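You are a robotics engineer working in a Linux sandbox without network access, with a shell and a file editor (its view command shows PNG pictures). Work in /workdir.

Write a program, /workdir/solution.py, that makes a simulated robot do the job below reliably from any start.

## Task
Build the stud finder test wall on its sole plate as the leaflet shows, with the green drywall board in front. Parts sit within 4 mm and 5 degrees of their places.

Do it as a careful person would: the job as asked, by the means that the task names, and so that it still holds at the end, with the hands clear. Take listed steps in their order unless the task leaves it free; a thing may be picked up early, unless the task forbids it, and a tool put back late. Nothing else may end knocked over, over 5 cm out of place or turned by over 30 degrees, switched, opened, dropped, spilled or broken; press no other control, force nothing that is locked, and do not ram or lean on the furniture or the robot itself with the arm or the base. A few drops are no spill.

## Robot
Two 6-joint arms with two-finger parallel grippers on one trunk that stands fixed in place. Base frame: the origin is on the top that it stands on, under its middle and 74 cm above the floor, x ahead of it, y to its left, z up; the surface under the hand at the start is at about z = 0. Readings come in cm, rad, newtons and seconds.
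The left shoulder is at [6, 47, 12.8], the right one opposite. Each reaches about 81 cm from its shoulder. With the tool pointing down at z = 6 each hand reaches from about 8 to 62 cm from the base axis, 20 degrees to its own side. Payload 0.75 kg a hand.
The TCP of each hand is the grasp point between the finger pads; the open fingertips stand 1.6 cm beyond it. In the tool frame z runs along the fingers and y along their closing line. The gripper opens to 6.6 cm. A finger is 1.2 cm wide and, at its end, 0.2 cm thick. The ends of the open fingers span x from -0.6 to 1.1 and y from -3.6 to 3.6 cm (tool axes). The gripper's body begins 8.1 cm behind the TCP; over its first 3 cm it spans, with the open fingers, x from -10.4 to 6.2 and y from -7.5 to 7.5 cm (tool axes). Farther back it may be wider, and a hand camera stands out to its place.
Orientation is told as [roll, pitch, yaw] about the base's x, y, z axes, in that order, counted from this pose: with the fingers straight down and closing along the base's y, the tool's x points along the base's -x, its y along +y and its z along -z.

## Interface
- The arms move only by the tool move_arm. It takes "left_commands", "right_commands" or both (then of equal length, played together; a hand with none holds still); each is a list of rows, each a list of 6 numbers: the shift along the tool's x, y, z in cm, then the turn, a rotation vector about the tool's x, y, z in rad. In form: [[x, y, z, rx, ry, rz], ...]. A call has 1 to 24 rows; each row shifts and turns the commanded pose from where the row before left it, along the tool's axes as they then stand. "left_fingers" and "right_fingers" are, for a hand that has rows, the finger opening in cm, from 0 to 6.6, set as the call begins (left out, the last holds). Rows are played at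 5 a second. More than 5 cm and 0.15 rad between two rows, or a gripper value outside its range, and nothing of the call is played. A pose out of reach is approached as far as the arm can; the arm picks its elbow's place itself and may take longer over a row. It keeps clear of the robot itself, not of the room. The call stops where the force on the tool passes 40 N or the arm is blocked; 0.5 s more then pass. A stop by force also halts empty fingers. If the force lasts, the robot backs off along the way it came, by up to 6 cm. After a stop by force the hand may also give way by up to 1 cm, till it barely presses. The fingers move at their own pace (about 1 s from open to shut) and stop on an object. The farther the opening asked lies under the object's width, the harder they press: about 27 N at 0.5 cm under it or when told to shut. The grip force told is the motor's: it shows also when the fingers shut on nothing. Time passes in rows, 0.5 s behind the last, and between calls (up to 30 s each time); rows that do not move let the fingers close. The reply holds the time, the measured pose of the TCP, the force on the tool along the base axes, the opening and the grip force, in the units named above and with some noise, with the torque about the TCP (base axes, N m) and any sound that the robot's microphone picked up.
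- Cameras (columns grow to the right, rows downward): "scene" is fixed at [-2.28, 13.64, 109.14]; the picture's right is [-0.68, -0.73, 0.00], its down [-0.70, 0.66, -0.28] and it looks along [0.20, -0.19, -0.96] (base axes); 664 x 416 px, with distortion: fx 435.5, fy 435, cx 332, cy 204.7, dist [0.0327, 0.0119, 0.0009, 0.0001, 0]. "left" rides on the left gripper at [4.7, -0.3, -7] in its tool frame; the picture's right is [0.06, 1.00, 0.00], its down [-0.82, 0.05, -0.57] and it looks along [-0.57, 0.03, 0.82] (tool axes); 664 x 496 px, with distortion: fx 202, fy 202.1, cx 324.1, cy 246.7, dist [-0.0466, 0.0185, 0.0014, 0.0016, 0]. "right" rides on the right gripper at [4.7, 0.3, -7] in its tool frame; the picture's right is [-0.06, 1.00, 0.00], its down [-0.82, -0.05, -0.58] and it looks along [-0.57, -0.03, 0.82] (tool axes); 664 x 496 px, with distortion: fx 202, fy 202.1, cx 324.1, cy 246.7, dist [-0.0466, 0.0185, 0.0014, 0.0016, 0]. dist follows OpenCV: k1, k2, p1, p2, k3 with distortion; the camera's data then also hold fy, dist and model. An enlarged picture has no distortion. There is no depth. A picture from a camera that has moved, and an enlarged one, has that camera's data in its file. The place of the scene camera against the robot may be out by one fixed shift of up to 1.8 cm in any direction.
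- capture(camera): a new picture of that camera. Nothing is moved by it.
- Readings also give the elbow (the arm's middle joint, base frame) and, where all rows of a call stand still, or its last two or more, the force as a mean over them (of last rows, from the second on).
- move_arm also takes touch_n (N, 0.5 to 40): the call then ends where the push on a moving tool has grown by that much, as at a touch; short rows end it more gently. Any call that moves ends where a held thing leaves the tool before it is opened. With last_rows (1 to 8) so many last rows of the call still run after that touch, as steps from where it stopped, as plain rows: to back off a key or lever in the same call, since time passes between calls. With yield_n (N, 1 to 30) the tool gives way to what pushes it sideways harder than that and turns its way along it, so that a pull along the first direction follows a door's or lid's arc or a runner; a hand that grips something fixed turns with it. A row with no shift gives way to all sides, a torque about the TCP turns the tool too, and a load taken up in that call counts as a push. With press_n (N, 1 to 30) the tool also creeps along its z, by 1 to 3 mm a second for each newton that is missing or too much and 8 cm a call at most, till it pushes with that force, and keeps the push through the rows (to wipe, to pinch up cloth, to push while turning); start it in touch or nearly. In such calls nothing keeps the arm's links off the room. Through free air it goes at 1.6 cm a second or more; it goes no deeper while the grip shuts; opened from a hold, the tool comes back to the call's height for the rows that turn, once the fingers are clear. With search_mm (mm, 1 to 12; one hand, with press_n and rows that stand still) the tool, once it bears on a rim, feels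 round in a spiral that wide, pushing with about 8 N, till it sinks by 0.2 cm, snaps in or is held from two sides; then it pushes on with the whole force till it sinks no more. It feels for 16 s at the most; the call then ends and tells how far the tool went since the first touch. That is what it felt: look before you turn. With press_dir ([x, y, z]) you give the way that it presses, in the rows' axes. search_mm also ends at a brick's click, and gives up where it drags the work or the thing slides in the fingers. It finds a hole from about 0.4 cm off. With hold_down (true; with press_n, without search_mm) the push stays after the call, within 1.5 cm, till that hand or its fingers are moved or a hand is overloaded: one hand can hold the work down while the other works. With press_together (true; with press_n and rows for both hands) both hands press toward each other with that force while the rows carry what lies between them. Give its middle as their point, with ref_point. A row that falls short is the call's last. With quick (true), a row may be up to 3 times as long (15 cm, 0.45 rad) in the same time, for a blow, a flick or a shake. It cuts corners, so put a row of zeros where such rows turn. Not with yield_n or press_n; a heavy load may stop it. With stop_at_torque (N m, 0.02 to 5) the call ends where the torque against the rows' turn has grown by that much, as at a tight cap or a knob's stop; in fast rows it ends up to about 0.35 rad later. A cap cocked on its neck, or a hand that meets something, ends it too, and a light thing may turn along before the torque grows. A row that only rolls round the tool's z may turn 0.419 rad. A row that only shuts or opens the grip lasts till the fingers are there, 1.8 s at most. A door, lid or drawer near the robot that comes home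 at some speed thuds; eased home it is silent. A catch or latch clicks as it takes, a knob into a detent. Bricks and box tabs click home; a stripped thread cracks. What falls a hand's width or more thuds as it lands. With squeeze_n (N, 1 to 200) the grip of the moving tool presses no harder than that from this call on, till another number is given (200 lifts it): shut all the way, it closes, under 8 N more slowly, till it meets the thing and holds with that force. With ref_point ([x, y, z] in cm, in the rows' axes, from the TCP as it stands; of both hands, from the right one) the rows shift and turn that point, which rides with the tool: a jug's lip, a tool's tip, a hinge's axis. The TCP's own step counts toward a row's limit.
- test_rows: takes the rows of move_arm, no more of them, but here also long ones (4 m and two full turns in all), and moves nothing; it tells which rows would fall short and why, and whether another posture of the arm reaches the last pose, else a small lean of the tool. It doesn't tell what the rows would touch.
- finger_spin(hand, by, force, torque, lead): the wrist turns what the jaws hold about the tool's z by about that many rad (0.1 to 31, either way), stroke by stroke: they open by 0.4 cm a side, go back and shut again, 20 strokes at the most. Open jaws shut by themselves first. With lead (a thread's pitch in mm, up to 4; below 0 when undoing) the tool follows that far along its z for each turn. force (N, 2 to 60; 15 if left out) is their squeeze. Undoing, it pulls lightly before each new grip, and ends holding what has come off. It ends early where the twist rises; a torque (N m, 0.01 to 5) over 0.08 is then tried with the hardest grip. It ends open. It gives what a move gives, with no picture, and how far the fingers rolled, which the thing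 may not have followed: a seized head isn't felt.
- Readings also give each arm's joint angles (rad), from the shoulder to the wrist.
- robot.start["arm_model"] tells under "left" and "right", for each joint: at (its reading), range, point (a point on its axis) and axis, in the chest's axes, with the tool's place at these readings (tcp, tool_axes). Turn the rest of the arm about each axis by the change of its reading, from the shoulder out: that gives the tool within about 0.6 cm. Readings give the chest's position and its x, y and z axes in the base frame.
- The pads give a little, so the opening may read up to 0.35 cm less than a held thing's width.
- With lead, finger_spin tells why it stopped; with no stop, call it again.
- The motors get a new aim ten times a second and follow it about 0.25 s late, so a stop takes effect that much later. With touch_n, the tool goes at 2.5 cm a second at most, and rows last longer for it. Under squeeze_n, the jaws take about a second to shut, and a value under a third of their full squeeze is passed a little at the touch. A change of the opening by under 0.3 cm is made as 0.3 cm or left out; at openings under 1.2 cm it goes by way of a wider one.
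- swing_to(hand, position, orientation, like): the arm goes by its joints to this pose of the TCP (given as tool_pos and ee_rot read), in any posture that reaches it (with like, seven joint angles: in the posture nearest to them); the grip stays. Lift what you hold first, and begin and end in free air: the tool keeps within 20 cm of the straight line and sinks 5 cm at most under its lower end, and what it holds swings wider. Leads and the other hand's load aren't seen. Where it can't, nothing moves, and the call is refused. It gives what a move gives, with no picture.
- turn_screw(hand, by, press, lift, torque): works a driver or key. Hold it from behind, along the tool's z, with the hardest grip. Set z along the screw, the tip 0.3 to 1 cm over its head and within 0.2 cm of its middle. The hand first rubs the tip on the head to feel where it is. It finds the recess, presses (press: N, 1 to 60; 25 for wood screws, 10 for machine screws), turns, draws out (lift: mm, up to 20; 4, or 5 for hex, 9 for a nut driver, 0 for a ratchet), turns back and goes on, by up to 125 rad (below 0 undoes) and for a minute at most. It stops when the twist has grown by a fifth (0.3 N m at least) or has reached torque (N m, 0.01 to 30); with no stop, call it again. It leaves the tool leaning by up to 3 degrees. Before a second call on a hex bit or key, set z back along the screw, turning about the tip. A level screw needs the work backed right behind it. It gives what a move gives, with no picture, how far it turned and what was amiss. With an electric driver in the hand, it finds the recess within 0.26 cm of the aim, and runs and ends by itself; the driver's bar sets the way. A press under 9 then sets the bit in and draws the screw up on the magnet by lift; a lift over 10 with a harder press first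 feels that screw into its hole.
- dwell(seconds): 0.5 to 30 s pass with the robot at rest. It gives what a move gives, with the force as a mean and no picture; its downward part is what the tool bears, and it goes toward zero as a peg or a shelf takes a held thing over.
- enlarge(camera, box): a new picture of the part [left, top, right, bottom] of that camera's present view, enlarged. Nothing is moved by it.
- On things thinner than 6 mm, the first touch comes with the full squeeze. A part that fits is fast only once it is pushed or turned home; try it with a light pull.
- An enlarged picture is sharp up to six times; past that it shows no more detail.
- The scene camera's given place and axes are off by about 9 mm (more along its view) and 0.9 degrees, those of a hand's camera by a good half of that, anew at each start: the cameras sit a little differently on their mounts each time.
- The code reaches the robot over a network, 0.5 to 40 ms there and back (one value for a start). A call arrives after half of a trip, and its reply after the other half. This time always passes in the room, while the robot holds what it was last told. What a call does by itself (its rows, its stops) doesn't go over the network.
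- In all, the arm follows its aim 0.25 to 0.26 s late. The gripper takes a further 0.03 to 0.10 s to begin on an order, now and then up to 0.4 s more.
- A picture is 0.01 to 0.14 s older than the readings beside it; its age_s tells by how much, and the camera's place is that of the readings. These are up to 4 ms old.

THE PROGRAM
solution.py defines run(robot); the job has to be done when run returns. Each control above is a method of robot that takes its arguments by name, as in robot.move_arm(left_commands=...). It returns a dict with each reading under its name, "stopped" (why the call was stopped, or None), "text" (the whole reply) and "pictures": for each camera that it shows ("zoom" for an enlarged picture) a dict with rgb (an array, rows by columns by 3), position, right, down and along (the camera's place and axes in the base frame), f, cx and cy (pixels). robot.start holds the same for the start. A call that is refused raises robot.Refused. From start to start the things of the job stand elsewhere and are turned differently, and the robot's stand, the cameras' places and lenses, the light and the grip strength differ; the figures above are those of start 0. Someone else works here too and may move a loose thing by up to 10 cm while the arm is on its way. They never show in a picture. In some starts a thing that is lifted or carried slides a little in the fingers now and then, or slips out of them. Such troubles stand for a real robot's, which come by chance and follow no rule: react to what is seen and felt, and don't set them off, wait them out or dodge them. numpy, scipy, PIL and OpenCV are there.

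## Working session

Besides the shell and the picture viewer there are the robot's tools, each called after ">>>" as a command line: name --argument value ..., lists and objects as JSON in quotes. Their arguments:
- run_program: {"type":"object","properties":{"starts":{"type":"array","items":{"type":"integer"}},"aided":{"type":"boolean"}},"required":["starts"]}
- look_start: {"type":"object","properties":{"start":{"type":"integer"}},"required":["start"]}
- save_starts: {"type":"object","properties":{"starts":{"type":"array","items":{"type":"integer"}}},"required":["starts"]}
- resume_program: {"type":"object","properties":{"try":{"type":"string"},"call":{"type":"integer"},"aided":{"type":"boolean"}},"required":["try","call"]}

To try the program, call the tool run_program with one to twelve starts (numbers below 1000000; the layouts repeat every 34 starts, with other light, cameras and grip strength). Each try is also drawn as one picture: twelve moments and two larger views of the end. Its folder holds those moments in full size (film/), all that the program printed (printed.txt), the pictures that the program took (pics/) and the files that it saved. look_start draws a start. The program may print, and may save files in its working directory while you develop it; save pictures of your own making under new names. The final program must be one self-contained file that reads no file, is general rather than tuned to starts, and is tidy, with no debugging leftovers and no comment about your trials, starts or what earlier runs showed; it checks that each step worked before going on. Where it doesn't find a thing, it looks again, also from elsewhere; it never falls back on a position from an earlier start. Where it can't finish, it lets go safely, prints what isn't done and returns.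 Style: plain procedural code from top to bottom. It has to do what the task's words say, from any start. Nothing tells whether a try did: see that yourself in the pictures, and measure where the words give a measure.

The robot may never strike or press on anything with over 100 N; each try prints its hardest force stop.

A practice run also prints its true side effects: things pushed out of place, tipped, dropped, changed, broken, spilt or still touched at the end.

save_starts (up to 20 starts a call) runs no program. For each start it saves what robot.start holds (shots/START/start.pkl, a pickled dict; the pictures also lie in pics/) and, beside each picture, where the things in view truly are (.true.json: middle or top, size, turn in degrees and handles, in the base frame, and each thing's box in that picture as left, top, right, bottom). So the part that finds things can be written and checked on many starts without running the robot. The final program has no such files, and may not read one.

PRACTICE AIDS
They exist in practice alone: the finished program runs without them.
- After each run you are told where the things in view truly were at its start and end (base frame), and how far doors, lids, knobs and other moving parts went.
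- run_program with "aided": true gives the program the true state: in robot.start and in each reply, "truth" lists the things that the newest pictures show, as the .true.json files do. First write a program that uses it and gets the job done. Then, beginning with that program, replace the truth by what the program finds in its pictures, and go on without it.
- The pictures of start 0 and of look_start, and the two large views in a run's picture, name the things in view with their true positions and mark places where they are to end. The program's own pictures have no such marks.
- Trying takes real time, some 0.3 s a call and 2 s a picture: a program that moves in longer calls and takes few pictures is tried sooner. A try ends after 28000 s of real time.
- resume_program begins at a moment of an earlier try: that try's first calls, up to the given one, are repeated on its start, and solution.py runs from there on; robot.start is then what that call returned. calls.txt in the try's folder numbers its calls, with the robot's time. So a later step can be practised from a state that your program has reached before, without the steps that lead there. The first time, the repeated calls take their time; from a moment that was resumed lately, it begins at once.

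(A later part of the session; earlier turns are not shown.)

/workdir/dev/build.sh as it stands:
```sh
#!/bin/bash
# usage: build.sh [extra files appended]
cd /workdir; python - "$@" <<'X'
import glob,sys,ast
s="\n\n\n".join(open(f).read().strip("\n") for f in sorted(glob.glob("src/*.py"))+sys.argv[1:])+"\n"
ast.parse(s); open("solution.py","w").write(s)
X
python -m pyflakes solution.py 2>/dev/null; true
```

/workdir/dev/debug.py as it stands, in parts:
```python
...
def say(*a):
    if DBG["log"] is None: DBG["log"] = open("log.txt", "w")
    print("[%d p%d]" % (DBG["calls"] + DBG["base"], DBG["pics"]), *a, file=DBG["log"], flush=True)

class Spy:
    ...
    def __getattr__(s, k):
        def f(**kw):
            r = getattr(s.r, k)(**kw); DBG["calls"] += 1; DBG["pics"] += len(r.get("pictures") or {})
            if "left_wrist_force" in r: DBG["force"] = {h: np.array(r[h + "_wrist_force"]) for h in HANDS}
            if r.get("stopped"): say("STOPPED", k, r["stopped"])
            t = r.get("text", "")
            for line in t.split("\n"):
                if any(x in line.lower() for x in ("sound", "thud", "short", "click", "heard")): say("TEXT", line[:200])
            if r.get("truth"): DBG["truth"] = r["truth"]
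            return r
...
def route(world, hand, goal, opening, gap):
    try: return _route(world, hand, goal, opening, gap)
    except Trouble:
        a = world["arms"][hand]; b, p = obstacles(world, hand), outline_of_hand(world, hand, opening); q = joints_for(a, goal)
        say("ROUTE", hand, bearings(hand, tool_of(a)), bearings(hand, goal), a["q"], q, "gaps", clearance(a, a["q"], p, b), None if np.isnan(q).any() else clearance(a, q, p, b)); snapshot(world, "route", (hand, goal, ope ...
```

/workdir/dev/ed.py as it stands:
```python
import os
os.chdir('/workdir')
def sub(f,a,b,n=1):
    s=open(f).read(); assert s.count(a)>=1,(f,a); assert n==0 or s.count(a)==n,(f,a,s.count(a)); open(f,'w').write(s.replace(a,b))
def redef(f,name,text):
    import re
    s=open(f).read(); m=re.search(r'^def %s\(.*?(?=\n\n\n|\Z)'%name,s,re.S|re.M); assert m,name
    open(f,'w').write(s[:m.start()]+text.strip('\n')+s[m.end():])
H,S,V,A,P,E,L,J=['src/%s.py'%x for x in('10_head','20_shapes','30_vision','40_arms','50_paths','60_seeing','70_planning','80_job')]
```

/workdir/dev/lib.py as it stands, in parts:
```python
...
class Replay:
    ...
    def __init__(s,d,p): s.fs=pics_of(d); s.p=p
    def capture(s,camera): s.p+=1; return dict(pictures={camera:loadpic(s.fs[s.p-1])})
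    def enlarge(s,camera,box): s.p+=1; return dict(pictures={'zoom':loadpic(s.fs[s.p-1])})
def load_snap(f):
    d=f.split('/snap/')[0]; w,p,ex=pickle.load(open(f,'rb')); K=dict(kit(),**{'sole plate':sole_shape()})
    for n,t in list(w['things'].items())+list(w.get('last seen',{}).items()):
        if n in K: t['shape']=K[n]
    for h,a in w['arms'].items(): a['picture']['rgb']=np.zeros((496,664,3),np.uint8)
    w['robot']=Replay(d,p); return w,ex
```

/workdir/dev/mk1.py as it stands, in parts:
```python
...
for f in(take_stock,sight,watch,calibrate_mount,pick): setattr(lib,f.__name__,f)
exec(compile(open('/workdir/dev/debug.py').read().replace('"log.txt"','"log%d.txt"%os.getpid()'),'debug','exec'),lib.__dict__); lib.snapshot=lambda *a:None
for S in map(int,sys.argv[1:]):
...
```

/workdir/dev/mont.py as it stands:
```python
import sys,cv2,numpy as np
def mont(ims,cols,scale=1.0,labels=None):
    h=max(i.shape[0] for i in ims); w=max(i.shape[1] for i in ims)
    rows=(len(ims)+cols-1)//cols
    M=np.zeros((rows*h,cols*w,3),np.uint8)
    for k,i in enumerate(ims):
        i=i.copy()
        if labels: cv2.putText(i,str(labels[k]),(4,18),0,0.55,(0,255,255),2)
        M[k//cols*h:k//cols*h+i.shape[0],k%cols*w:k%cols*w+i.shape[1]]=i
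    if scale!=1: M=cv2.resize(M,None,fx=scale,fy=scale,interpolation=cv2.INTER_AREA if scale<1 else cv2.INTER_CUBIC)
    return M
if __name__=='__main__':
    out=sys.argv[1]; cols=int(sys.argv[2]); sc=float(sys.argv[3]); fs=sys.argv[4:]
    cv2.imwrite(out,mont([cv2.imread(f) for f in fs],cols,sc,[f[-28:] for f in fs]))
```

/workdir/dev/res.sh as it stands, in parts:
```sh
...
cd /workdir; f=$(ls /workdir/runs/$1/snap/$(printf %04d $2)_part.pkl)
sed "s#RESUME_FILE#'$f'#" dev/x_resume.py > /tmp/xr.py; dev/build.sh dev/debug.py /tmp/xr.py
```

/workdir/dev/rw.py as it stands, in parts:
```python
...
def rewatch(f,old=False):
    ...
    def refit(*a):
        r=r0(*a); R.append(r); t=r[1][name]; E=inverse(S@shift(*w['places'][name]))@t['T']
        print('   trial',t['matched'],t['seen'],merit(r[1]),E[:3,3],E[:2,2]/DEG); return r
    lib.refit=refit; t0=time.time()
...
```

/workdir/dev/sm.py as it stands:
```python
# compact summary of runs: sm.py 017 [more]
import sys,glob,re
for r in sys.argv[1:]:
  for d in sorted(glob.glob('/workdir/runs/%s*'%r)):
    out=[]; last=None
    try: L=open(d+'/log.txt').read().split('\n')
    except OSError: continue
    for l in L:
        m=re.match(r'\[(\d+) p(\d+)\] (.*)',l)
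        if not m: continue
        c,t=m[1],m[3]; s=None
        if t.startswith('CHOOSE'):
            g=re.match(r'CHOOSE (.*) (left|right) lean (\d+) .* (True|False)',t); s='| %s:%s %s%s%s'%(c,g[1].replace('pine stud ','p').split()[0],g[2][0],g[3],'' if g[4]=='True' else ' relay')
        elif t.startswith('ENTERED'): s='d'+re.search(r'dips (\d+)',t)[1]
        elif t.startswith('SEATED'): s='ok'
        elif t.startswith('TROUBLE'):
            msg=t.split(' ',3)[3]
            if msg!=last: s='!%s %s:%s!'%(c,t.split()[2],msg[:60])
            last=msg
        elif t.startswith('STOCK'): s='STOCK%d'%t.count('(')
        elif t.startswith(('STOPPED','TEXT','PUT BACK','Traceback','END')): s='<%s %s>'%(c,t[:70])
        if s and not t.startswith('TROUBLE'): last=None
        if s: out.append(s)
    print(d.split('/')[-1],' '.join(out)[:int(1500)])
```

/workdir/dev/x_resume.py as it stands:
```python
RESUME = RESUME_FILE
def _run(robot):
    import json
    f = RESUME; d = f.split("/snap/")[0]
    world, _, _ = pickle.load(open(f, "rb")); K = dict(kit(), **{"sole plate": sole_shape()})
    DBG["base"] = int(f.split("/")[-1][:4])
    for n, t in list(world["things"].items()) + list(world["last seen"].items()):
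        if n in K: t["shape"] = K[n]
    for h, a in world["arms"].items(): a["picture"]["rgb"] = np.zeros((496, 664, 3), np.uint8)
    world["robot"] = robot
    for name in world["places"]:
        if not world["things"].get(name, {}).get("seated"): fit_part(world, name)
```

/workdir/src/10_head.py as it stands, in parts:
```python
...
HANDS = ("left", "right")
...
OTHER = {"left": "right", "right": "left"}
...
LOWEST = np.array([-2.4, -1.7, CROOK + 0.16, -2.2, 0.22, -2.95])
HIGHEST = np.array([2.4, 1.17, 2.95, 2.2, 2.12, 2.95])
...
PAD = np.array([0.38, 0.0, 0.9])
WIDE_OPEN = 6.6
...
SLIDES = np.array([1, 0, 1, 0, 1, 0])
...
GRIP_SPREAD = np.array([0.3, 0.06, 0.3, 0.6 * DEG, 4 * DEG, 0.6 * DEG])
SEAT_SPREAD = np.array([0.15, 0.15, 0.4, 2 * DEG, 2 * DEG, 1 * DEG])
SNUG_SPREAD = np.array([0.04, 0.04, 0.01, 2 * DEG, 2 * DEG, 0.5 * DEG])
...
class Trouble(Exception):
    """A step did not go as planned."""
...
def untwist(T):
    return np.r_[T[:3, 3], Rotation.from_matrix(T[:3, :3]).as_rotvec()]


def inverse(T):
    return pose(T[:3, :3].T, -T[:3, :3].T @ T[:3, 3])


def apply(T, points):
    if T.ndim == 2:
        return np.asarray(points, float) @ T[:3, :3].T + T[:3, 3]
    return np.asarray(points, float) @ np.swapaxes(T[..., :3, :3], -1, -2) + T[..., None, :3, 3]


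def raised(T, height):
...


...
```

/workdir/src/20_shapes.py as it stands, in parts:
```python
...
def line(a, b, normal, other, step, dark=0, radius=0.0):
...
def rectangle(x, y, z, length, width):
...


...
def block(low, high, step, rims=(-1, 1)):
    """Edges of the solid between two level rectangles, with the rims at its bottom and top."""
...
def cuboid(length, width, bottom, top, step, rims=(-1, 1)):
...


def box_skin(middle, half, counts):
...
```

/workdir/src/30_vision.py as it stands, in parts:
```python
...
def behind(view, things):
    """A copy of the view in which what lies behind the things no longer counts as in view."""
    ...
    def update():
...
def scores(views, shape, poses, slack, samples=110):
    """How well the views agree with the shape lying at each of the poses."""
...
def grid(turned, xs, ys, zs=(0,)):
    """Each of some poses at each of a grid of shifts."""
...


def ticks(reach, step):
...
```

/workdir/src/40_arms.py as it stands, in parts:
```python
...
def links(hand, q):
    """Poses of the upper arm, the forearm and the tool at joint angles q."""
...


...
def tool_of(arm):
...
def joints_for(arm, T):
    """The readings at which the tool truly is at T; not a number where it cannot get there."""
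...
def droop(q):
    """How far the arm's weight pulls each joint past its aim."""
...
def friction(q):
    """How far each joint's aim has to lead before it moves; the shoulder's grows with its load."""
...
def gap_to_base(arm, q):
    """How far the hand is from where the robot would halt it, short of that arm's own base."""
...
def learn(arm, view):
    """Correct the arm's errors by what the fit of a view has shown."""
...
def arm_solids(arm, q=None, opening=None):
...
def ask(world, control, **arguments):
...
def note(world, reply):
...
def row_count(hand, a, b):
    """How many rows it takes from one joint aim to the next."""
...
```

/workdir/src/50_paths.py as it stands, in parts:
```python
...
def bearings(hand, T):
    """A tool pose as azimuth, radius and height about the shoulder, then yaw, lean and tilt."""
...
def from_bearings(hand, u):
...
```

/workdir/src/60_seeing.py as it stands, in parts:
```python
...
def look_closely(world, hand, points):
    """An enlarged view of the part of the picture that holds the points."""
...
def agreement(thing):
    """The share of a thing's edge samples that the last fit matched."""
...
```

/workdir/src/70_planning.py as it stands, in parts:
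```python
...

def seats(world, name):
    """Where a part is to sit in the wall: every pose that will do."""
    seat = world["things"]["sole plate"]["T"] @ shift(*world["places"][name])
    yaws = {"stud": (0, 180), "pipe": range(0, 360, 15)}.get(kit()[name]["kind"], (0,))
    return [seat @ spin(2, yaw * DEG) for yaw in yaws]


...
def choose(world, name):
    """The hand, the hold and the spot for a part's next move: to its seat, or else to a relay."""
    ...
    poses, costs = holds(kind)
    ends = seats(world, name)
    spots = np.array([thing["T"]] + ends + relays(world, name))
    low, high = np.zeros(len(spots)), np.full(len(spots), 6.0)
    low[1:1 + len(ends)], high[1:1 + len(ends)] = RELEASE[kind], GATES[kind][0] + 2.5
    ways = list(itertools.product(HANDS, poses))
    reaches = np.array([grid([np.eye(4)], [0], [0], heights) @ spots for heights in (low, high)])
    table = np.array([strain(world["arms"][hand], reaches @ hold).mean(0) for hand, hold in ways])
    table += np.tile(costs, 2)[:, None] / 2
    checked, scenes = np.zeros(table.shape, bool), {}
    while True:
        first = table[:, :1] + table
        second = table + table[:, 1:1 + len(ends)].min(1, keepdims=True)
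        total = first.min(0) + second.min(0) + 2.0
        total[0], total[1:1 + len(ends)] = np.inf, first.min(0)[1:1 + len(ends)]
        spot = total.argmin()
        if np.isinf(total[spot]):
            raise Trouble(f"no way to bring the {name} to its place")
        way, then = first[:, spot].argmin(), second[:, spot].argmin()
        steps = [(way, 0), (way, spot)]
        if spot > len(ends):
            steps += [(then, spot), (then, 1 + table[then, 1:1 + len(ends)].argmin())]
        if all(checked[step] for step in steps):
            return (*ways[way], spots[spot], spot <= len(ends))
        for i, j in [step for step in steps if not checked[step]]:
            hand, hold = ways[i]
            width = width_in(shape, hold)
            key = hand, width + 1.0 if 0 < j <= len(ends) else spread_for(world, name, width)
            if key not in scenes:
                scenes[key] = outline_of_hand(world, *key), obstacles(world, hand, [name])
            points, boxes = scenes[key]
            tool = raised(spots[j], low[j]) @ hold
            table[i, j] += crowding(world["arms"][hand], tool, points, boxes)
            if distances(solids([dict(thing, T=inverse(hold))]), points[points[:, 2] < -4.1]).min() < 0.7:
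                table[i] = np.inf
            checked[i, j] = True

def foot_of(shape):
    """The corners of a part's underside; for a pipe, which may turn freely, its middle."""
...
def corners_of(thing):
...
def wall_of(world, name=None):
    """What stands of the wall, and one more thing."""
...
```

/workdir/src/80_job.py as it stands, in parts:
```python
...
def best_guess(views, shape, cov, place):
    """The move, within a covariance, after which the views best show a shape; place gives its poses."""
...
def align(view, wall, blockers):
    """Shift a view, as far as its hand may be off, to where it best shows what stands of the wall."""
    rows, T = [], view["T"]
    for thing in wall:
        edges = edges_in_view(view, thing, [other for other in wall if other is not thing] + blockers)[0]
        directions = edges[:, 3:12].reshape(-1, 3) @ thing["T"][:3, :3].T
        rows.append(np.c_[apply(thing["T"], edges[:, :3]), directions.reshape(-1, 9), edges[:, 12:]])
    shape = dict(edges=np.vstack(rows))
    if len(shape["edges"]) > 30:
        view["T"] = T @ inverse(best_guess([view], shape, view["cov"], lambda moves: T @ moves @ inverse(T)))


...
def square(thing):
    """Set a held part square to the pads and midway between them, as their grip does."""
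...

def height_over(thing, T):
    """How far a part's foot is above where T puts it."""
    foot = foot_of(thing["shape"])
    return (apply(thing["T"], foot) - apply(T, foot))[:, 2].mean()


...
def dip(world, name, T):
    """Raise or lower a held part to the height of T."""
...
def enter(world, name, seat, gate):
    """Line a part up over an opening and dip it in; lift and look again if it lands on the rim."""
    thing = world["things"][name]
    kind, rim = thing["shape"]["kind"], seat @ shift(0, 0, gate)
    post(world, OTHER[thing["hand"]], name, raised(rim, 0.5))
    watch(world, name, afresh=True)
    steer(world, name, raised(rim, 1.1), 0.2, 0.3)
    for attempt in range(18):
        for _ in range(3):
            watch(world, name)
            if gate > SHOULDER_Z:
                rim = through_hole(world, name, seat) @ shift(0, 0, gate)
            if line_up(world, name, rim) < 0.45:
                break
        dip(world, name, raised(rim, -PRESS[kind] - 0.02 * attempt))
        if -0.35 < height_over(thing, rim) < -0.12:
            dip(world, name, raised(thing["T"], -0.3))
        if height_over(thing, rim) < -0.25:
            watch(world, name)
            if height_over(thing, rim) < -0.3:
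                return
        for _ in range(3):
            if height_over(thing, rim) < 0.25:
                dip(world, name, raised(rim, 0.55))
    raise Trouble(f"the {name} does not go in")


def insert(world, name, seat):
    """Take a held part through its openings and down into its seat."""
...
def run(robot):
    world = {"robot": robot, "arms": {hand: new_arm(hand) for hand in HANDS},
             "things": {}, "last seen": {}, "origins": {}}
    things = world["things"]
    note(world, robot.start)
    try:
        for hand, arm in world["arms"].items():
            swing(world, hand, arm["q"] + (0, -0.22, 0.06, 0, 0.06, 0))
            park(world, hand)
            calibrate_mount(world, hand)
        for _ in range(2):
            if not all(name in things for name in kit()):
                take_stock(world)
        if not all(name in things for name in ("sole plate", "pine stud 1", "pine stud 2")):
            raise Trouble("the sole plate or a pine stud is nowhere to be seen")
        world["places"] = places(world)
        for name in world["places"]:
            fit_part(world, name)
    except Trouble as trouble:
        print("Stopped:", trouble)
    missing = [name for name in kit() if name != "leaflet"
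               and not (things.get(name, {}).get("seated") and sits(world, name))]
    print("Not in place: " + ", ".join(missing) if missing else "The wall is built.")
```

```bash
cd /workdir && python - <<'X'
import sys; sys.path.insert(0,'dev')
from ed import *
redef(S,'board_shape','''
def board_shape(colour):
    body = ((0, 0, 6.5), (12, 0.45, 6.3))
    bevel = block(rectangle(0, 0, 12.8, 24, 0.9), rectangle(0, 0, 13, 23.77, 0.67), 0.5)
    bevel[bevel[:, 2] > 12.99, 13] = -1
    return dict(kind="board", colour=colour, skin=box_skin(*body, (8, 1, 4)), boxes=[body],
                edges=np.vstack([cuboid(24, 0.9, 0.2, 12.8, 0.5, [-1]), bevel]))
''')
X
cd dev; python - <<'X'
from lib import *
M=pickle.load(open('/workdir/runs/017_start7/moves.pkl','rb')); arm=dict(hand='left')
w,ex=load_snap('/workdir/runs/017_start7/snap/0153_part.pkl'); h,hold,spot,last=choose(w,'top plate'); a=w['arms'][h]
for z in (0,1,2,3,4,6,8):
    q=joints_for(a,raised(w['things']['top plate']['T']@hold,z)); print(z,q,gap_to_base(a,q),gap_to_base(a,q-droop(q)),bearings(h,links(h,q)[2]))
L=pickle.load(open('/workdir/runs/015_start7/self.pkl','rb'))
print([l[2] for l in L if 'body' in l[2]][:2]); print([l[2] for l in L if 'short' not in l[2] or 'no row' in l[2]][:1])
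import re
R=[]
for T,q,t,k in L:
    if ((q>LOWEST)&(q<HIGHEST)).all(): R.append((gap_to_base(arm,q),'body' in t,*bearings('left',T)))
R=np.array(R)
for lo in np.arange(-2,3,.5): m=(R[:,0]>=lo)&(R[:,0]<lo+.5); print(lo,m.sum(),R[m,1].sum())
print(R[(R[:,0]>0)&(R[:,1]>0)][:14])
X
grep -h "TEXT" ../runs/017_start7/log.txt | cut -c1-60 | head -1; python rw.py 017_start11 485 537 | grep trial;  python rw.py 017_start12 624 634 638 684| grep trial
```

```text
0 [ 1.07  0.01  2.52 -0.45  1.19  2.73] 1.4642247208953272 1.6608563288832077 [ 0.55 16.2   2.46 -1.92  0.66  0.  ]
1 [ 1.07 -0.03  2.51 -0.44  1.23  2.71] 1.7026470998802918 1.9491777128238692 [ 0.56 16.2   3.46 -1.92  0.66 -0.  ]
2 [ 1.07 -0.06  2.5  -0.43  1.27  2.69] 2.0032419478796126 2.2459867166519865 [ 0.56 16.19  4.45 -1.92  0.66 -0.  ]
3 [ 1.07 -0.09  2.49 -0.43  1.31  2.67] 2.3041676452964763 2.5420500924964644 [ 0.56 16.18  5.44 -1.92  0.66 -0.  ]
4 [ 1.07 -0.13  2.48 -0.42  1.35  2.65] 2.605401710639068 2.8372964593249304 [ 0.56 16.18  6.43 -1.92  0.66 -0.  ]
6 [ 1.07 -0.18  2.45 -0.41  1.43  2.61] 3.208700120308383 3.4251558620495306 [ 0.56 16.17  8.41 -1.92  0.66 -0.  ]
8 [ 1.07 -0.23  2.41 -0.41  1.5   2.58] 3.8129463198898246 4.009387115232247 [ 0.56 16.16 10.4  -1.92  0.66 -0.  ]
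["left hand would fall short: row 3 (row 3: the arm would meet the robot's body; short by 2.7 cm and 0.0 rad; no clear posture reaches the last pose from here; it does with the tool turned by [0.035, 0.524, 0.052] rad about the base axes)", "left hand would fall short: row 3 (row 3: the arm would meet the robot's body; short by 0.8 cm and 0.0 rad; no clear posture reaches the last pose from here; it does with the tool turned by [-0.122, 0.227, 0.0] rad about the base axes)"]
['every row is in reach']
-2.0 21 16.0
-1.5 18 12.0
-1.0 17 6.0
-0.5 23 2.0
0.0 19 0.0
0.5 25 1.0
1.0 28 0.0
1.5 27 0.0
2.0 24 0.0
2.5 26 0.0
[[ 0.6   1.   -0.23 14.29  7.58 -0.78 -0.19  0.  ]]
[158 p53] TEXT left hand out of reach, approached as far as 
   trial 181 203 820.0 [0.11 0.11 2.42] [-0.13 -0.85]
   trial 176 203 801.5 [-0.06  0.45  2.26] [ 0.29 -0.98]
   trial 177 238 500.5 [-0.02 -0.13  2.45] [ 0.54 -0.31]
   trial 178 238 504.0 [-0.01 -0.13  2.45] [ 0.49 -0.35]
   trial 177 238 504.0 [-0.01 -0.13  2.45] [ 0.5  -0.35]
   trial 177 238 502.5 [-0.02 -0.13  2.45] [ 0.56 -0.33]
   trial 174 239 587.0 [-0. -0.  0.] [ 0.1  -0.08]
   trial 185 245 619.5 [-0.08  0.06  0.15] [ 0.11 -0.23]
   trial 179 245 606.0 [-0.12  0.1   0.14] [ 0.26 -0.43]
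   trial 182 246 608.5 [-0.07  0.04  0.16] [ 0.09 -0.16]
   trial 258 348 876.5 [0.01 0.   0.  ] [-0.08 -0.42]
   trial 259 348 875.0 [ 0.02 -0.03  0.08] [-0.05 -0.07]
   trial 259 348 873.5 [ 0.02 -0.03  0.08] [-0.05 -0.07]
   trial 260 348 876.5 [ 0.   -0.02  0.08] [-0.01 -0.1 ]
   trial 160 185 824.0 [0.01 0.   0.  ] [-0.12  0.09]
   trial 150 187 804.5 [-0.04  0.06  0.04] [ 0.06 -0.15]
   trial 147 185 800.5 [-0.    0.02  0.04] [-0.01  0.01]
   trial 149 185 805.0 [-0.01  0.01  0.04] [0.01 0.03]
```

```bash
cd /workdir/dev; python - <<'X'
import pickle,re,collections
L=pickle.load(open('/workdir/runs/015_start7/self.pkl','rb'))
C=collections.Counter(re.sub(r'\[.*?\]|-?\d+\.\d+','#',l[2]) for l in L)
for k,v in C.most_common(12): print(v,k[:260])
X
```

```text
482 every row is in reach
76 left hand would fall short: row 3 (row 3: the arm would meet the robot's body; short by # cm and # rad; no clear posture reaches the last pose from here)
40 left hand would fall short: row 3 (row 3: the arm would meet the robot's body; short by # cm and # rad; no clear posture reaches the last pose from here; it does with the tool turned by # rad about the base axes)
2 left hand would fall short: row 3 (row 3: the arm would meet the robot's body; short by # cm and # rad; another posture of the arm reaches the last pose)
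```

```bash
cd /workdir && python - <<'X'
import sys; sys.path.insert(0,'dev')
from ed import *
redef(E,'merit','''
def merit(*things):
    return sum(1.5 * thing["matched"] - 0.5 * thing["seen"] for thing in things)
''')
redef(J,'watch','''
def close_view(world, hand, name, afresh):
    """An enlarged view of a part and of what is around its foot; afresh, of all the sole plate too."""
    part, arms = world["things"][name], world["arms"]
    foot, corners = apply(part["T"], foot_of(part["shape"])), corners_of(part)
    if part.get("hand") == hand:
        pad = apply(tool_of(arms[hand]), [PAD])
        corners = np.vstack([pad, corners[np.linalg.norm(corners - pad, axis=1) > 6]])
    points = [corners] + [foot + step for step in np.vstack([np.eye(3), -np.eye(3)]) * 5]
    points += [corners_of(world["things"]["sole plate"])] * afresh
    return behind(look_closely(world, hand, np.vstack(points)), arm_solids(arms[OTHER[hand]]))


def other_pose(views, part, spread, width):
    """Where else the views suggest a part is: within width times its spread, or slid up or down."""
    T, shape = part["T"], part["shape"]
    if not width:
        slid = grid([T], [0], [0], sorted(ticks(2.4, 0.08), key=abs))
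        return slid[sum(scores([view], shape, slid, 1.2 * view["zoom"], 999) for view in views).argmax()]
    pivot = T @ inverse(part["grip"]) if part.get("hand") else T
    cov = np.diag((width * spread * (SLIDES + 0.1 if part.get("hand") else 1)) ** 2)
    local = inverse(pivot) @ T
    return pivot @ best_guess(views, shape, cov, lambda moves: pivot @ moves @ local) @ local


def watch(world, name, hands=HANDS, afresh=False):
    """Measure, with the cameras of these hands, how a part stands to the wall."""
    wall = wall_of(world, name)
    part, held = wall[name], bool(wall[name].get("hand"))
    blockers = [thing for key, thing in world["things"].items() if key not in wall]
    if held and afresh:
        square(part)
    views = [close_view(world, hand, name, afresh) for hand in hands]
    aligned = [align(view, [wall[key] for key in wall if key != name], blockers + [part]) for view in views]
    trials = [refit(start, wall, name, part["T"], GRIP_SPREAD if held else SNUG_SPREAD, blockers)
              for start in (views, aligned)]
    views, wall = max(trials, key=lambda trial: merit(*trial[1].values()))
    spread, margin = (GRIP_SPREAD, 4) if held else (SEAT_SPREAD, 20)
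    for width in (1, 2.5, None):
        if agreement(wall[name]) > 0.8 and not afresh:
            break
        bare = [behind(view, blockers + [wall[key] for key in wall if key != name]) for view in views]
        trial = refit(views, wall, name, other_pose(bare, wall[name], spread, width), spread, blockers)
        if merit(trial[1][name]) > merit(wall[name]) + margin and merit(*trial[1].values()) > merit(*wall.values()):
            views, wall = trial
    if agreement(wall[name]) < 0.4:
        if afresh:
            raise Trouble(f"the {name} is not where it should be")
        return watch(world, name, hands, afresh=True)
    for key, thing in wall.items():
        world["things"][key].update(thing)
    for view in views:
        learn(world["arms"][view["hand"]], view)
''')
sub(J,'''    """Shift a view, as far as its hand may be off, to where it best shows what stands of the wall."""''','''    """The view shifted, as far as its hand may be off, to where it best shows the wall."""''')
sub(J,'''    if len(shape["edges"]) > 30:
        view["T"] = T @ inverse(best_guess([view], shape, view["cov"], lambda moves: T @ moves @ inverse(T)))
''','''    move = best_guess([view], shape, view["cov"], lambda moves: T @ moves @ inverse(T))
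    return dict(view, T=T @ inverse(move))
''')
sub('dev/rw.py','merit(r[1])','merit(*r[1].values())',0)
# corner heights
redef(J,'height_over','''
def heights_over(thing, T):
    """How far the corners of a part's foot are above where T puts them."""
    foot = foot_of(thing["shape"])
    return (apply(thing["T"], foot) - apply(T, foot))[:, 2]


def height_over(thing, T):
    return heights_over(thing, T).mean()
''')
sub(J,'''            if height_over(thing, rim) < -0.3:
                return
        for _ in range(3):
            if height_over(thing, rim) < 0.25:
                dip(world, name, raised(rim, 0.55))
''','''            if height_over(thing, rim) < -0.3 and heights_over(thing, rim).max() < -0.15:
                return
        for _ in range(4):
            lowest = heights_over(thing, rim).min()
            if lowest < 0.2:
                dip(world, name, raised(thing["T"], 0.55 - lowest))
''')
# slip check first
redef(A,'play','''
def rows_of(hand, aims):
    """The rows that lead from the first joint aim through the others."""
    poses = links(hand, np.array(aims))[2]
    return [untwist(inverse(a) @ b).tolist() for a, b in zip(poses, poses[1:])]


def play(world, hand, aims, opening=None):
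    """Send the hand through a list of joint aims."""
    arm = world["arms"][hand]
    aims = [arm["aim"], *aims]
    sizes = np.linalg.norm(np.reshape(rows_of(hand, aims), (-1, 2, 3)), axis=2) / (4.5, 0.135)
    aims = np.vstack([np.linspace(a, b, int(size.max()) + 2)[1:] for a, b, size in zip(aims, aims[1:], sizes)])
    fingers = {} if opening is None else {hand + "_fingers": float(min(opening, WIDE_OPEN))}
    lag = arm["aim"] - arm["q"]
    for batch in np.split(aims, range(24, len(aims), 24)):
        reply = ask(world, "move_arm", **{hand + "_commands": rows_of(hand, [arm["aim"], *batch])}, **fingers)
        note(world, reply)
        trouble = reply["stopped"] or "out of reach" in reply["text"] and "out of reach"
        arm["aim"] = batch[-1]
        if trouble:
            arm.update(aim=arm["q"] - droop(arm["q"]), play=np.zeros(6), in_step=False)
        for name, thing in world["things"].items():
            if thing.get("hand") == hand and (arm["opening"] < thing["width"] - 0.45 or "left the tool" in reply["text"]):
                del thing["hand"]
                raise Trouble(f"the {name} slipped out of the fingers")
        if trouble:
            raise Trouble(f"the {hand} arm was stopped: {trouble}")
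    band = friction(arm["q"])
    arm["play"] = np.clip(arm["play"] + arm["aim"] - arm["q"] - lag, -band, band)
''')
import re
s=open(A).read(); s=re.sub(r'def row_count.*?\n\n\n','',s,flags=re.S,count=1); open(A,'w').write(s)
sub(L,'''def seats(world''','''def within_reach(world, hand, T):
    """Ask the robot whether it would take the tool to T, and a little nearer to that arm's base."""
    arm = world["arms"][hand]
    goals = joints_for(arm, np.array([T, from_bearings(hand, bearings(hand, T) - (0, 0.8, 0, 0, 0, 0))]))
    q = goals[0 if np.isnan(goals[1]).any() else 1]
    rows = rows_of(hand, np.linspace(arm["aim"], q - droop(q), 9))
    return "last pose" not in ask(world, "test_rows", **{hand + "_commands": rows})["text"]


def seats(world''')
sub(L,'''    table += np.tile(costs, 2)[:, None] / 2
''','''    table += np.tile(costs, 2)[:, None] / 2
    for failed_hand, failed in world["failures"].get(name, []):
        apart = np.linalg.norm((poses - failed)[:, :3] * (2, 2, 2, 0.25), axis=(1, 2))
        table[[hand == failed_hand for hand, _ in ways], 0] += 0.7 * np.exp(-apart ** 2 / 2)
''')
sub(L,'''        if all(checked[step] for step in steps):
            return (*ways[way], spots[spot], spot <= len(ends))
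''','''        if all(checked[step] for step in steps):
            hand, hold = ways[way]
            barred = [j for j in (0, spot) if not all(within_reach(world, hand, T @ hold) for T in reaches[:, j])]
            if not barred:
                return hand, hold, spots[spot], spot <= len(ends)
            table[way, barred] = np.inf
''')
sub(J,'''    except Trouble:
        if things[name].get("hand"):
            put_back''','''    except Trouble:
        world["failures"].setdefault(name, []).append((hand, hold))
        if things[name].get("hand"):
            put_back''')
sub(J,'"origins": {}}','"origins": {}, "failures": {}}')
sub('dev/mock.py',"    def capture","    def test_rows(s,**k): return dict(text='every row is in reach')\n    def capture")
sub('dev/lib.py',"    w['robot']=Replay","    w.setdefault('failures',{}); w['robot']=Replay")
sub('dev/lib.py',"    def capture(s,camera)","    def test_rows(s,**k): return dict(text='')\n    def capture(s,camera)")
sub('dev/x_resume.py','world["robot"] = robot','world["robot"] = robot; world.setdefault("failures", {})')
sub('dev/debug.py','if any(x in line.lower()','if k != "test_rows" and any(x in line.lower()')
sub('dev/debug.py','''            t = r.get("text", "")
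''','''            t = r.get("text", "")
            if k == "test_rows" and "short" in t: say("TEST", t[:250])
''')
X
cd dev; python rw.py 017_start0 284 292 309 | grep -v "{"; python rw.py 017_start12 634 | grep -v "{"; python mk1.py 7
```

```text
   trial 53 55 669.5 [-0.04  0.13  2.86] [ 0.22 -0.11]
   trial 54 55 669.5 [-0.04  0.14  2.86] [ 0.24 -0.11]
1.7s
   trial 38 42 545.5 [-0.3  -0.14  2.58] [ 0.31 -0.01]
   trial 38 42 548.0 [-0.3  -0.15  2.58] [ 0.33 -0.01]
   trial 34 44 550.5 [ 0.54 -0.68  3.06] [-3.83  2.51]
   trial 26 57 526.5 [ 1.43 -1.22  2.98] [-10.52   6.34]
   trial 22 33 540.0 [-0.28 -0.15  4.86] [ 0.52 -0.2 ]
2.9s
   trial 33 41 564.5 [-0.61  0.15  2.97] [ 3.16 -1.24]
   trial 33 41 564.5 [-0.63  0.16  2.96] [ 3.23 -1.3 ]
   trial 29 54 551.0 [ 0.56 -0.58  2.96] [-1.71  1.91]
   trial 35 49 566.5 [ 0.   -0.27  2.6 ] [0.13 0.89]
   trial 29 39 569.0 [-0.71  0.21  3.42] [ 4.04 -1.63]
2.9s
   trial 173 239 566.5 [-0. -0.  0.] [ 0.1  -0.11]
   trial 174 239 587.0 [-0. -0.  0.] [ 0.1  -0.08]
   trial 185 245 619.5 [-0.08  0.06  0.15] [ 0.11 -0.23]
   trial 170 234 591.0 [-0.01 -0.04  0.4 ] [0.08 0.16]
   trial 171 234 585.5 [-0.03 -0.    0.39] [ 0.12 -0.01]
2.9s
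The wall is built.
7 calls 260 rows 2404 17s
```

```bash
cd /workdir && dev/build.sh dev/debug.py
```

```text
(no output)
```

>>> run_program --starts '[7,16,0,11,9,14]' --aided true

```text
start 7: the program ran to its end; ended at 990 s after 625 calls; force stops 0; side effects: none; picture: runs/018_start7/film.png
truly, at the start (base frame, cm): pine stud middle [20.8, 33.4, 6.7], turned -89.0 degrees; steel stud middle [30.0, 56.8, 6.7], turned -80.0 degrees; pine stud middle [32.9, 43.0, 6.7], turned 18.0 degrees; top plate middle [20.8, 50.2, 0.9], turned -77.0 degrees; copper pipe middle [15.3, 0.7, 8.5], turned -74.0 degrees; white pipe middle [17.1, -5.6, 8.5], turned -74.0 degrees; blue conduit middle [18.9, -11.8, 8.5], turned -74.0 degrees; drywall board middle [30.3, -19.7, 7.3], turned -92.0 degrees; plywood board middle [36.3, -19.9, 7.3], turned -92.0 degrees; pipe block middle [17.1, -5.6, 1.5], turned -74.0 degrees; board stand middle [33.3, -19.8, 1.3], turned -92.0 degrees; test wall leaflet middle [54.1, 23.8, 13.3], turned -87.0 degrees; sanding block middle [67.0, -13.0, 1.5], turned -98.0 degrees
truly, at the end (base frame, cm): pine stud middle [31.0, 6.2, 7.9], turned -90.0 degrees; steel stud middle [31.0, 17.0, 7.9], turned -90.0 degrees; pine stud middle [31.0, 27.8, 7.9], turned -90.0 degrees; top plate middle [31.0, 17.0, 13.4], turned -90.0 degrees; copper pipe middle [30.9, 22.5, 9.1], turned -42.0 degrees; white pipe middle [31.0, 13.2, 9.1], turned -45.0 degrees; blue conduit middle [31.1, 9.7, 9.1], turned -91.0 degrees; drywall board middle [27.8, 17.0, 7.7], turned -90.0 degrees; plywood board middle [34.1, 17.1, 7.7], turned -90.0 degrees; board stand middle [33.4, -19.6, 1.3], turned -92.0 degrees; test wall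 leaflet middle [54.1, 23.8, 13.3], turned -87.0 degrees
The wall is built.

start 16: the program ran to its end; ended at 1022 s after 625 calls; force stops 0; side effects: none; picture: runs/018_start16/film.png
truly, at the start (base frame, cm): pine stud middle [28.5, 34.5, 6.7], turned -58.0 degrees; steel stud middle [33.8, 27.4, 6.7], turned -115.0 degrees; pine stud middle [35.6, 13.0, 6.7], turned -129.0 degrees; top plate middle [5.5, 22.4, 0.9], turned -55.0 degrees; copper pipe middle [7.2, -11.2, 8.5], turned -77.0 degrees; white pipe middle [8.7, -17.5, 8.5], turned -77.0 degrees; blue conduit middle [10.2, -23.8, 8.5], turned -77.0 degrees; drywall board middle [37.2, -32.4, 7.3], turned -88.0 degrees; plywood board middle [43.2, -32.2, 7.3], turned -88.0 degrees; test wall leaflet middle [56.3, 18.9, 13.3], turned -88.0 degrees; board stand middle [40.2, -32.3, 1.3], turned -88.0 degrees; pipe block middle [8.7, -17.5, 1.5], turned -77.0 degrees; sanding block middle [62.0, -28.0, 1.5], turned -98.0 degrees
truly, at the end (base frame, cm): pine stud middle [26.0, 12.8, 7.9], turned -90.0 degrees; steel stud middle [26.0, 2.0, 7.9], turned -90.0 degrees; pine stud middle [26.0, -8.8, 7.9], turned -90.0 degrees; top plate middle [26.1, 2.0, 13.4], turned -90.0 degrees; copper pipe middle [25.9, 7.3, 9.1], turned -7.0 degrees; white pipe middle [26.1, -1.9, 9.1], turned -103.0 degrees; blue conduit middle [26.0, -5.3, 9.1], turned -80.0 degrees; drywall board middle [22.8, 1.9, 7.7], turned -90.0 degrees; plywood board middle [29.2, 1.9, 7.7], turned -90.0 degrees; board stand middle [40.1, -32.3, 1.3], turned -88.0 degrees; pipe block middle [8.7, -17.8, 1.5], turned -77.0 degrees; test wall leaflet middle [56.3, 18.9, 13.3], turned -88.0 degrees
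The wall is built.

start 0: the program ran to its end; ended at 962 s after 605 calls; force stops 0; side effects: none; picture: runs/018_start0/film.png
truly, at the start (base frame, cm): pine stud middle [20.7, 16.9, 6.7], turned -128.0 degrees; steel stud middle [37.3, 32.7, 6.7], turned -95.0 degrees; pine stud middle [42.8, 10.5, 6.7], turned -111.0 degrees; top plate middle [11.1, 22.5, 0.9], turned 105.0 degrees; copper pipe middle [12.1, -23.0, 8.5], turned -51.0 degrees; white pipe middle [16.1, -28.1, 8.5], turned -51.0 degrees; blue conduit middle [20.2, -33.2, 8.5], turned -51.0 degrees; drywall board middle [43.9, -34.0, 7.3], turned -104.0 degrees; plywood board middle [49.7, -35.4, 7.3], turned -104.0 degrees; board stand middle [46.8, -34.7, 1.3], turned -104.0 degrees; pipe block middle [16.1, -28.1, 1.5], turned -51.0 degrees; test wall leaflet middle [58.1, 6.8, 13.3], turned -89.0 degrees; sanding block middle [67.0, -33.0, 1.5], turned -98.0 degrees; parts bin middle [63.0, -59.0, 6.3], turned -86.0 degrees
truly, at the end (base frame, cm): pine stud middle [31.0, -13.8, 7.9], turned -90.0 degrees; steel stud middle [31.0, -3.1, 7.9], turned -90.0 degrees; pine stud middle [31.0, 7.8, 7.9], turned -90.0 degrees; top plate middle [31.0, -3.0, 13.4], turned -90.0 degrees; copper pipe middle [30.9, 2.4, 9.1], turned -40.0 degrees; white pipe middle [30.9, -6.8, 9.1], turned -48.0 degrees; blue conduit middle [31.1, -10.3, 9.1], turned -14.0 degrees; drywall board middle [27.8, -3.0, 7.7], turned -90.0 degrees; plywood board middle [34.2, -3.1, 7.7], turned -90.0 degrees; pipe block middle [16.2, -28.2, 1.5], turned -51.0 degrees; board stand middle [46.6, -34.7, 1.3], turned -105.0 degrees
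The wall is built.

start 11: the program ran to its end; ended at 1044 s after 609 calls; force stops 0; side effects: none; picture: runs/018_start11/film.png
truly, at the start (base frame, cm): pine stud middle [42.1, 4.9, 6.7], turned -95.0 degrees; steel stud middle [40.1, 13.4, 6.7], turned -163.0 degrees; pine stud middle [34.4, 10.3, 6.7], turned -172.0 degrees; top plate middle [19.7, 20.7, 0.9], turned -74.0 degrees; copper pipe middle [26.5, -40.3, 8.5], turned -87.0 degrees; white pipe middle [26.8, -46.8, 8.5], turned -87.0 degrees; blue conduit middle [27.2, -53.3, 8.5], turned -87.0 degrees; drywall board middle [38.4, -40.2, 7.3], turned -83.0 degrees; plywood board middle [44.3, -39.5, 7.3], turned -83.0 degrees; pipe block middle [26.8, -46.8, 1.5], turned -87.0 degrees; board stand middle [41.4, -39.9, 1.3], turned -83.0 degrees; sanding block middle [67.0, -43.0, 1.5], turned -98.0 degrees
truly, at the end (base frame, cm): pine stud middle [31.0, -23.8, 7.9], turned 90.0 degrees; steel stud middle [31.0, -13.0, 7.9], turned 90.0 degrees; pine stud middle [31.0, -2.3, 7.9], turned 90.0 degrees; top plate middle [30.9, -13.0, 13.4], turned -90.0 degrees; copper pipe middle [30.9, -7.6, 9.1], turned -43.0 degrees; white pipe middle [31.0, -16.8, 9.1], turned -39.0 degrees; blue conduit middle [30.9, -20.4, 9.1], turned -2.0 degrees; drywall board middle [27.8, -13.0, 7.7], turned -90.0 degrees; plywood board middle [34.2, -13.0, 7.7], turned -90.0 degrees; pipe block middle [26.9, -46.8, 1.5], turned -86.0 degrees; board stand middle [41.2, -39.9, 1.3], turned -83.0 degrees
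The wall is built.

start 9: the program ran to its end; ended at 1029 s after 653 calls; force stops 0; side effects: none; picture: runs/018_start9/film.png
truly, at the start (base frame, cm): pine stud middle [31.1, 25.0, 6.7], turned -71.0 degrees; steel stud middle [38.9, 37.3, 6.7], turned -83.0 degrees; pine stud middle [25.0, 17.8, 6.7], turned 5.0 degrees; top plate middle [8.1, 21.6, 0.9], turned 49.0 degrees; copper pipe middle [24.1, -29.6, 8.5], turned -97.0 degrees; white pipe middle [23.2, -36.1, 8.5], turned -97.0 degrees; blue conduit middle [21.8, -41.8, 8.5], turned -99.0 degrees; drywall board middle [36.8, -33.3, 7.3], turned -125.0 degrees; plywood board middle [41.7, -36.8, 7.3], turned -125.0 degrees; test wall leaflet middle [55.8, 9.7, 13.3], turned -89.0 degrees; board stand middle [39.2, -35.1, 1.3], turned -125.0 degrees; pipe block middle [23.2, -36.1, 1.5], turned -97.0 degrees; parts bin middle [63.0, -59.0, 6.3], turned -86.0 degrees; sanding block middle [67.0, -33.0, 1.5], turned -98.0 degrees
truly, at the end (base frame, cm): pine stud middle [31.0, 7.8, 7.9], turned -90.0 degrees; steel stud middle [31.0, -3.0, 7.9], turned -90.0 degrees; pine stud middle [31.0, -13.8, 7.9], turned -90.0 degrees; top plate middle [31.1, -3.0, 13.4], turned -90.0 degrees; copper pipe middle [31.0, 2.4, 9.1], turned -96.0 degrees; white pipe middle [31.1, -6.9, 9.1], turned -69.0 degrees; blue conduit middle [30.9, -10.3, 9.1], turned -87.0 degrees; drywall board middle [27.8, -3.1, 7.7], turned -90.0 degrees; plywood board middle [34.2, -2.9, 7.7], turned -90.0 degrees; pipe block middle [23.1, -36.1, 1.5], turned -98.0 degrees; board stand middle [39.2, -35.0, 1.3], turned -125.0 degrees
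The wall is built.

start 14: the program ran to its end; ended at 1020 s after 626 calls; force stops 0; side effects: none; picture: runs/018_start14/film.png
truly, at the start (base frame, cm): pine stud middle [24.3, 31.4, 6.7], turned -82.0 degrees; steel stud middle [22.5, 38.6, 6.7], turned -113.0 degrees; pine stud middle [19.7, 22.0, 6.7], turned -136.0 degrees; top plate middle [-2.6, 27.2, 0.9], turned -31.0 degrees; copper pipe middle [3.9, -13.6, 8.5], turned -84.0 degrees; white pipe middle [4.6, -20.1, 8.5], turned -84.0 degrees; blue conduit middle [5.3, -26.5, 8.5], turned -84.0 degrees; drywall board middle [26.4, -33.0, 7.3], turned -85.0 degrees; plywood board middle [31.7, -32.8, 7.3], turned -85.0 degrees; test wall leaflet middle [45.0, 20.2, 13.3], turned -69.0 degrees; board stand middle [28.7, -33.1, 1.3], turned -85.0 degrees; sanding block middle [57.0, -28.0, 1.5], turned -98.0 degrees; pipe block middle [4.6, -20.1, 1.5], turned -84.0 degrees; parts bin middle [53.0, -54.0, 6.3], turned -86.0 degrees
truly, at the end (base frame, cm): pine stud middle [21.0, 12.8, 7.9], turned -90.0 degrees; steel stud middle [21.0, 2.0, 7.9], turned -90.0 degrees; pine stud middle [21.0, -8.8, 7.9], turned -90.0 degrees; top plate middle [21.0, 1.9, 13.4], turned -90.0 degrees; copper pipe middle [21.0, 7.4, 9.1], turned -104.0 degrees; white pipe middle [20.9, -1.8, 9.1], turned -112.0 degrees; blue conduit middle [20.9, -5.5, 9.1], turned -108.0 degrees; drywall board middle [17.8, 2.1, 7.7], turned -90.0 degrees; plywood board middle [24.2, 2.0, 7.7], turned -90.0 degrees; board stand middle [28.5, -33.1, 1.3], turned -85.0 degrees; test wall leaflet middle [45.0, 20.2, 13.3], turned -69.0 degrees; parts bin middle [53.0, -54.0, 6.3], turned -86.0 degrees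; pipe block middle [4.6, -20.1, 1.5], turned -84.0 degrees
The wall is built.
```

```bash
cd /workdir && ls && wc -l src/*.py && python dev/sm.py 018 | head -200
```

```text
dev
pics
runs
shots
solution.py
src
start0
  142 src/10_head.py
  166 src/20_shapes.py
  284 src/30_vision.py
  265 src/40_arms.py
  144 src/50_paths.py
  278 src/60_seeing.py
  200 src/70_planning.py
  406 src/80_job.py
 1885 total
018_start0 STOCK10 | 36:p1 r36 d7 ok | 123:p2 l10 d1 ok | 167:steel l20 d1 ok | 214:top l12 d1 ok | 263:copper r28 d1 d1 ok | 347:white r20 d1 d1 ok | 428:blue r10 d1 d1 ok | 499:plywood r10 d1 ok | 557:drywall r0 d1 ok <605 END t=1073>
018_start11 STOCK10 | 34:p2 r36 d1 ok | 85:p1 l20 <99 STOPPED move_arm stopped in row 7 (left hand): the held thing left the> !99 play:the pine stud 1 slipped out of the fingers! STOCK9 | 130:p1 l52 d1 ok | 181:steel l36 d2 ok | 236:top r36 d1 ok | 285:copper r20 d1 d1 ok | 360:white r10 d1 d1 ok | 450:blue r10 d1 d1 ok | 505:plywood r0 d1 ok | 564:drywall r0 d1 ok <609 END t=1088>
018_start14 STOCK10 | 57:p2 l20 d2 ok | 110:p1 l0 d1 ok | 153:steel l0 d2 ok | 201:top l0 d1 ok | 254:copper r36 d1 d2 ok | 331:white r20 d1 d1 ok | 414:blue r10 d1 d1 ok | 500:plywood r10 d1 ok | 557:drywall r0 d4 ok <626 END t=1094>
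018_start16 STOCK10 | 34:p2 l20 d1 ok | 85:p1 l0 d1 ok | 129:steel l0 d1 ok | 173:top l0 !178 sight:the top plate is no longer where it was! STOCK7 | 206:top l0 d1 ok | 257:copper l28 d1 d1 ok | 351:white r20 d2 d1 ok | 441:blue r10 d1 d1 ok | 515:plywood r10 d1 ok | 571:drywall r0 d1 ok <625 END t=1055>
018_start7 STOCK10 | 36:p2 l0 d1 ok | 81:p1 l0 d1 ok | 124:steel l0 d1 ok | 175:top l52 d4 ok | 244:copper l10 d1 d1 ok | 319:white l20 d1 d1 ok | 406:blue l28 d4 d1 ok | 520:plywood r44 d1 ok | 573:drywall l44 d1 ok <625 END t=1066>
018_start9 STOCK10 | 37:p1 l36 d4 ok | 104:p2 l0 d1 ok | 148:steel l10 d1 ok | 199:top l10 d1 ok | 248:copper r28 d1 d4 ok | 373:white r20 d1 d1 ok | 467:blue r10 d1 d1 ok | 539:plywood r10 d1 ok | 593:drywall r0 d5 ok <653 END t=1120>
```

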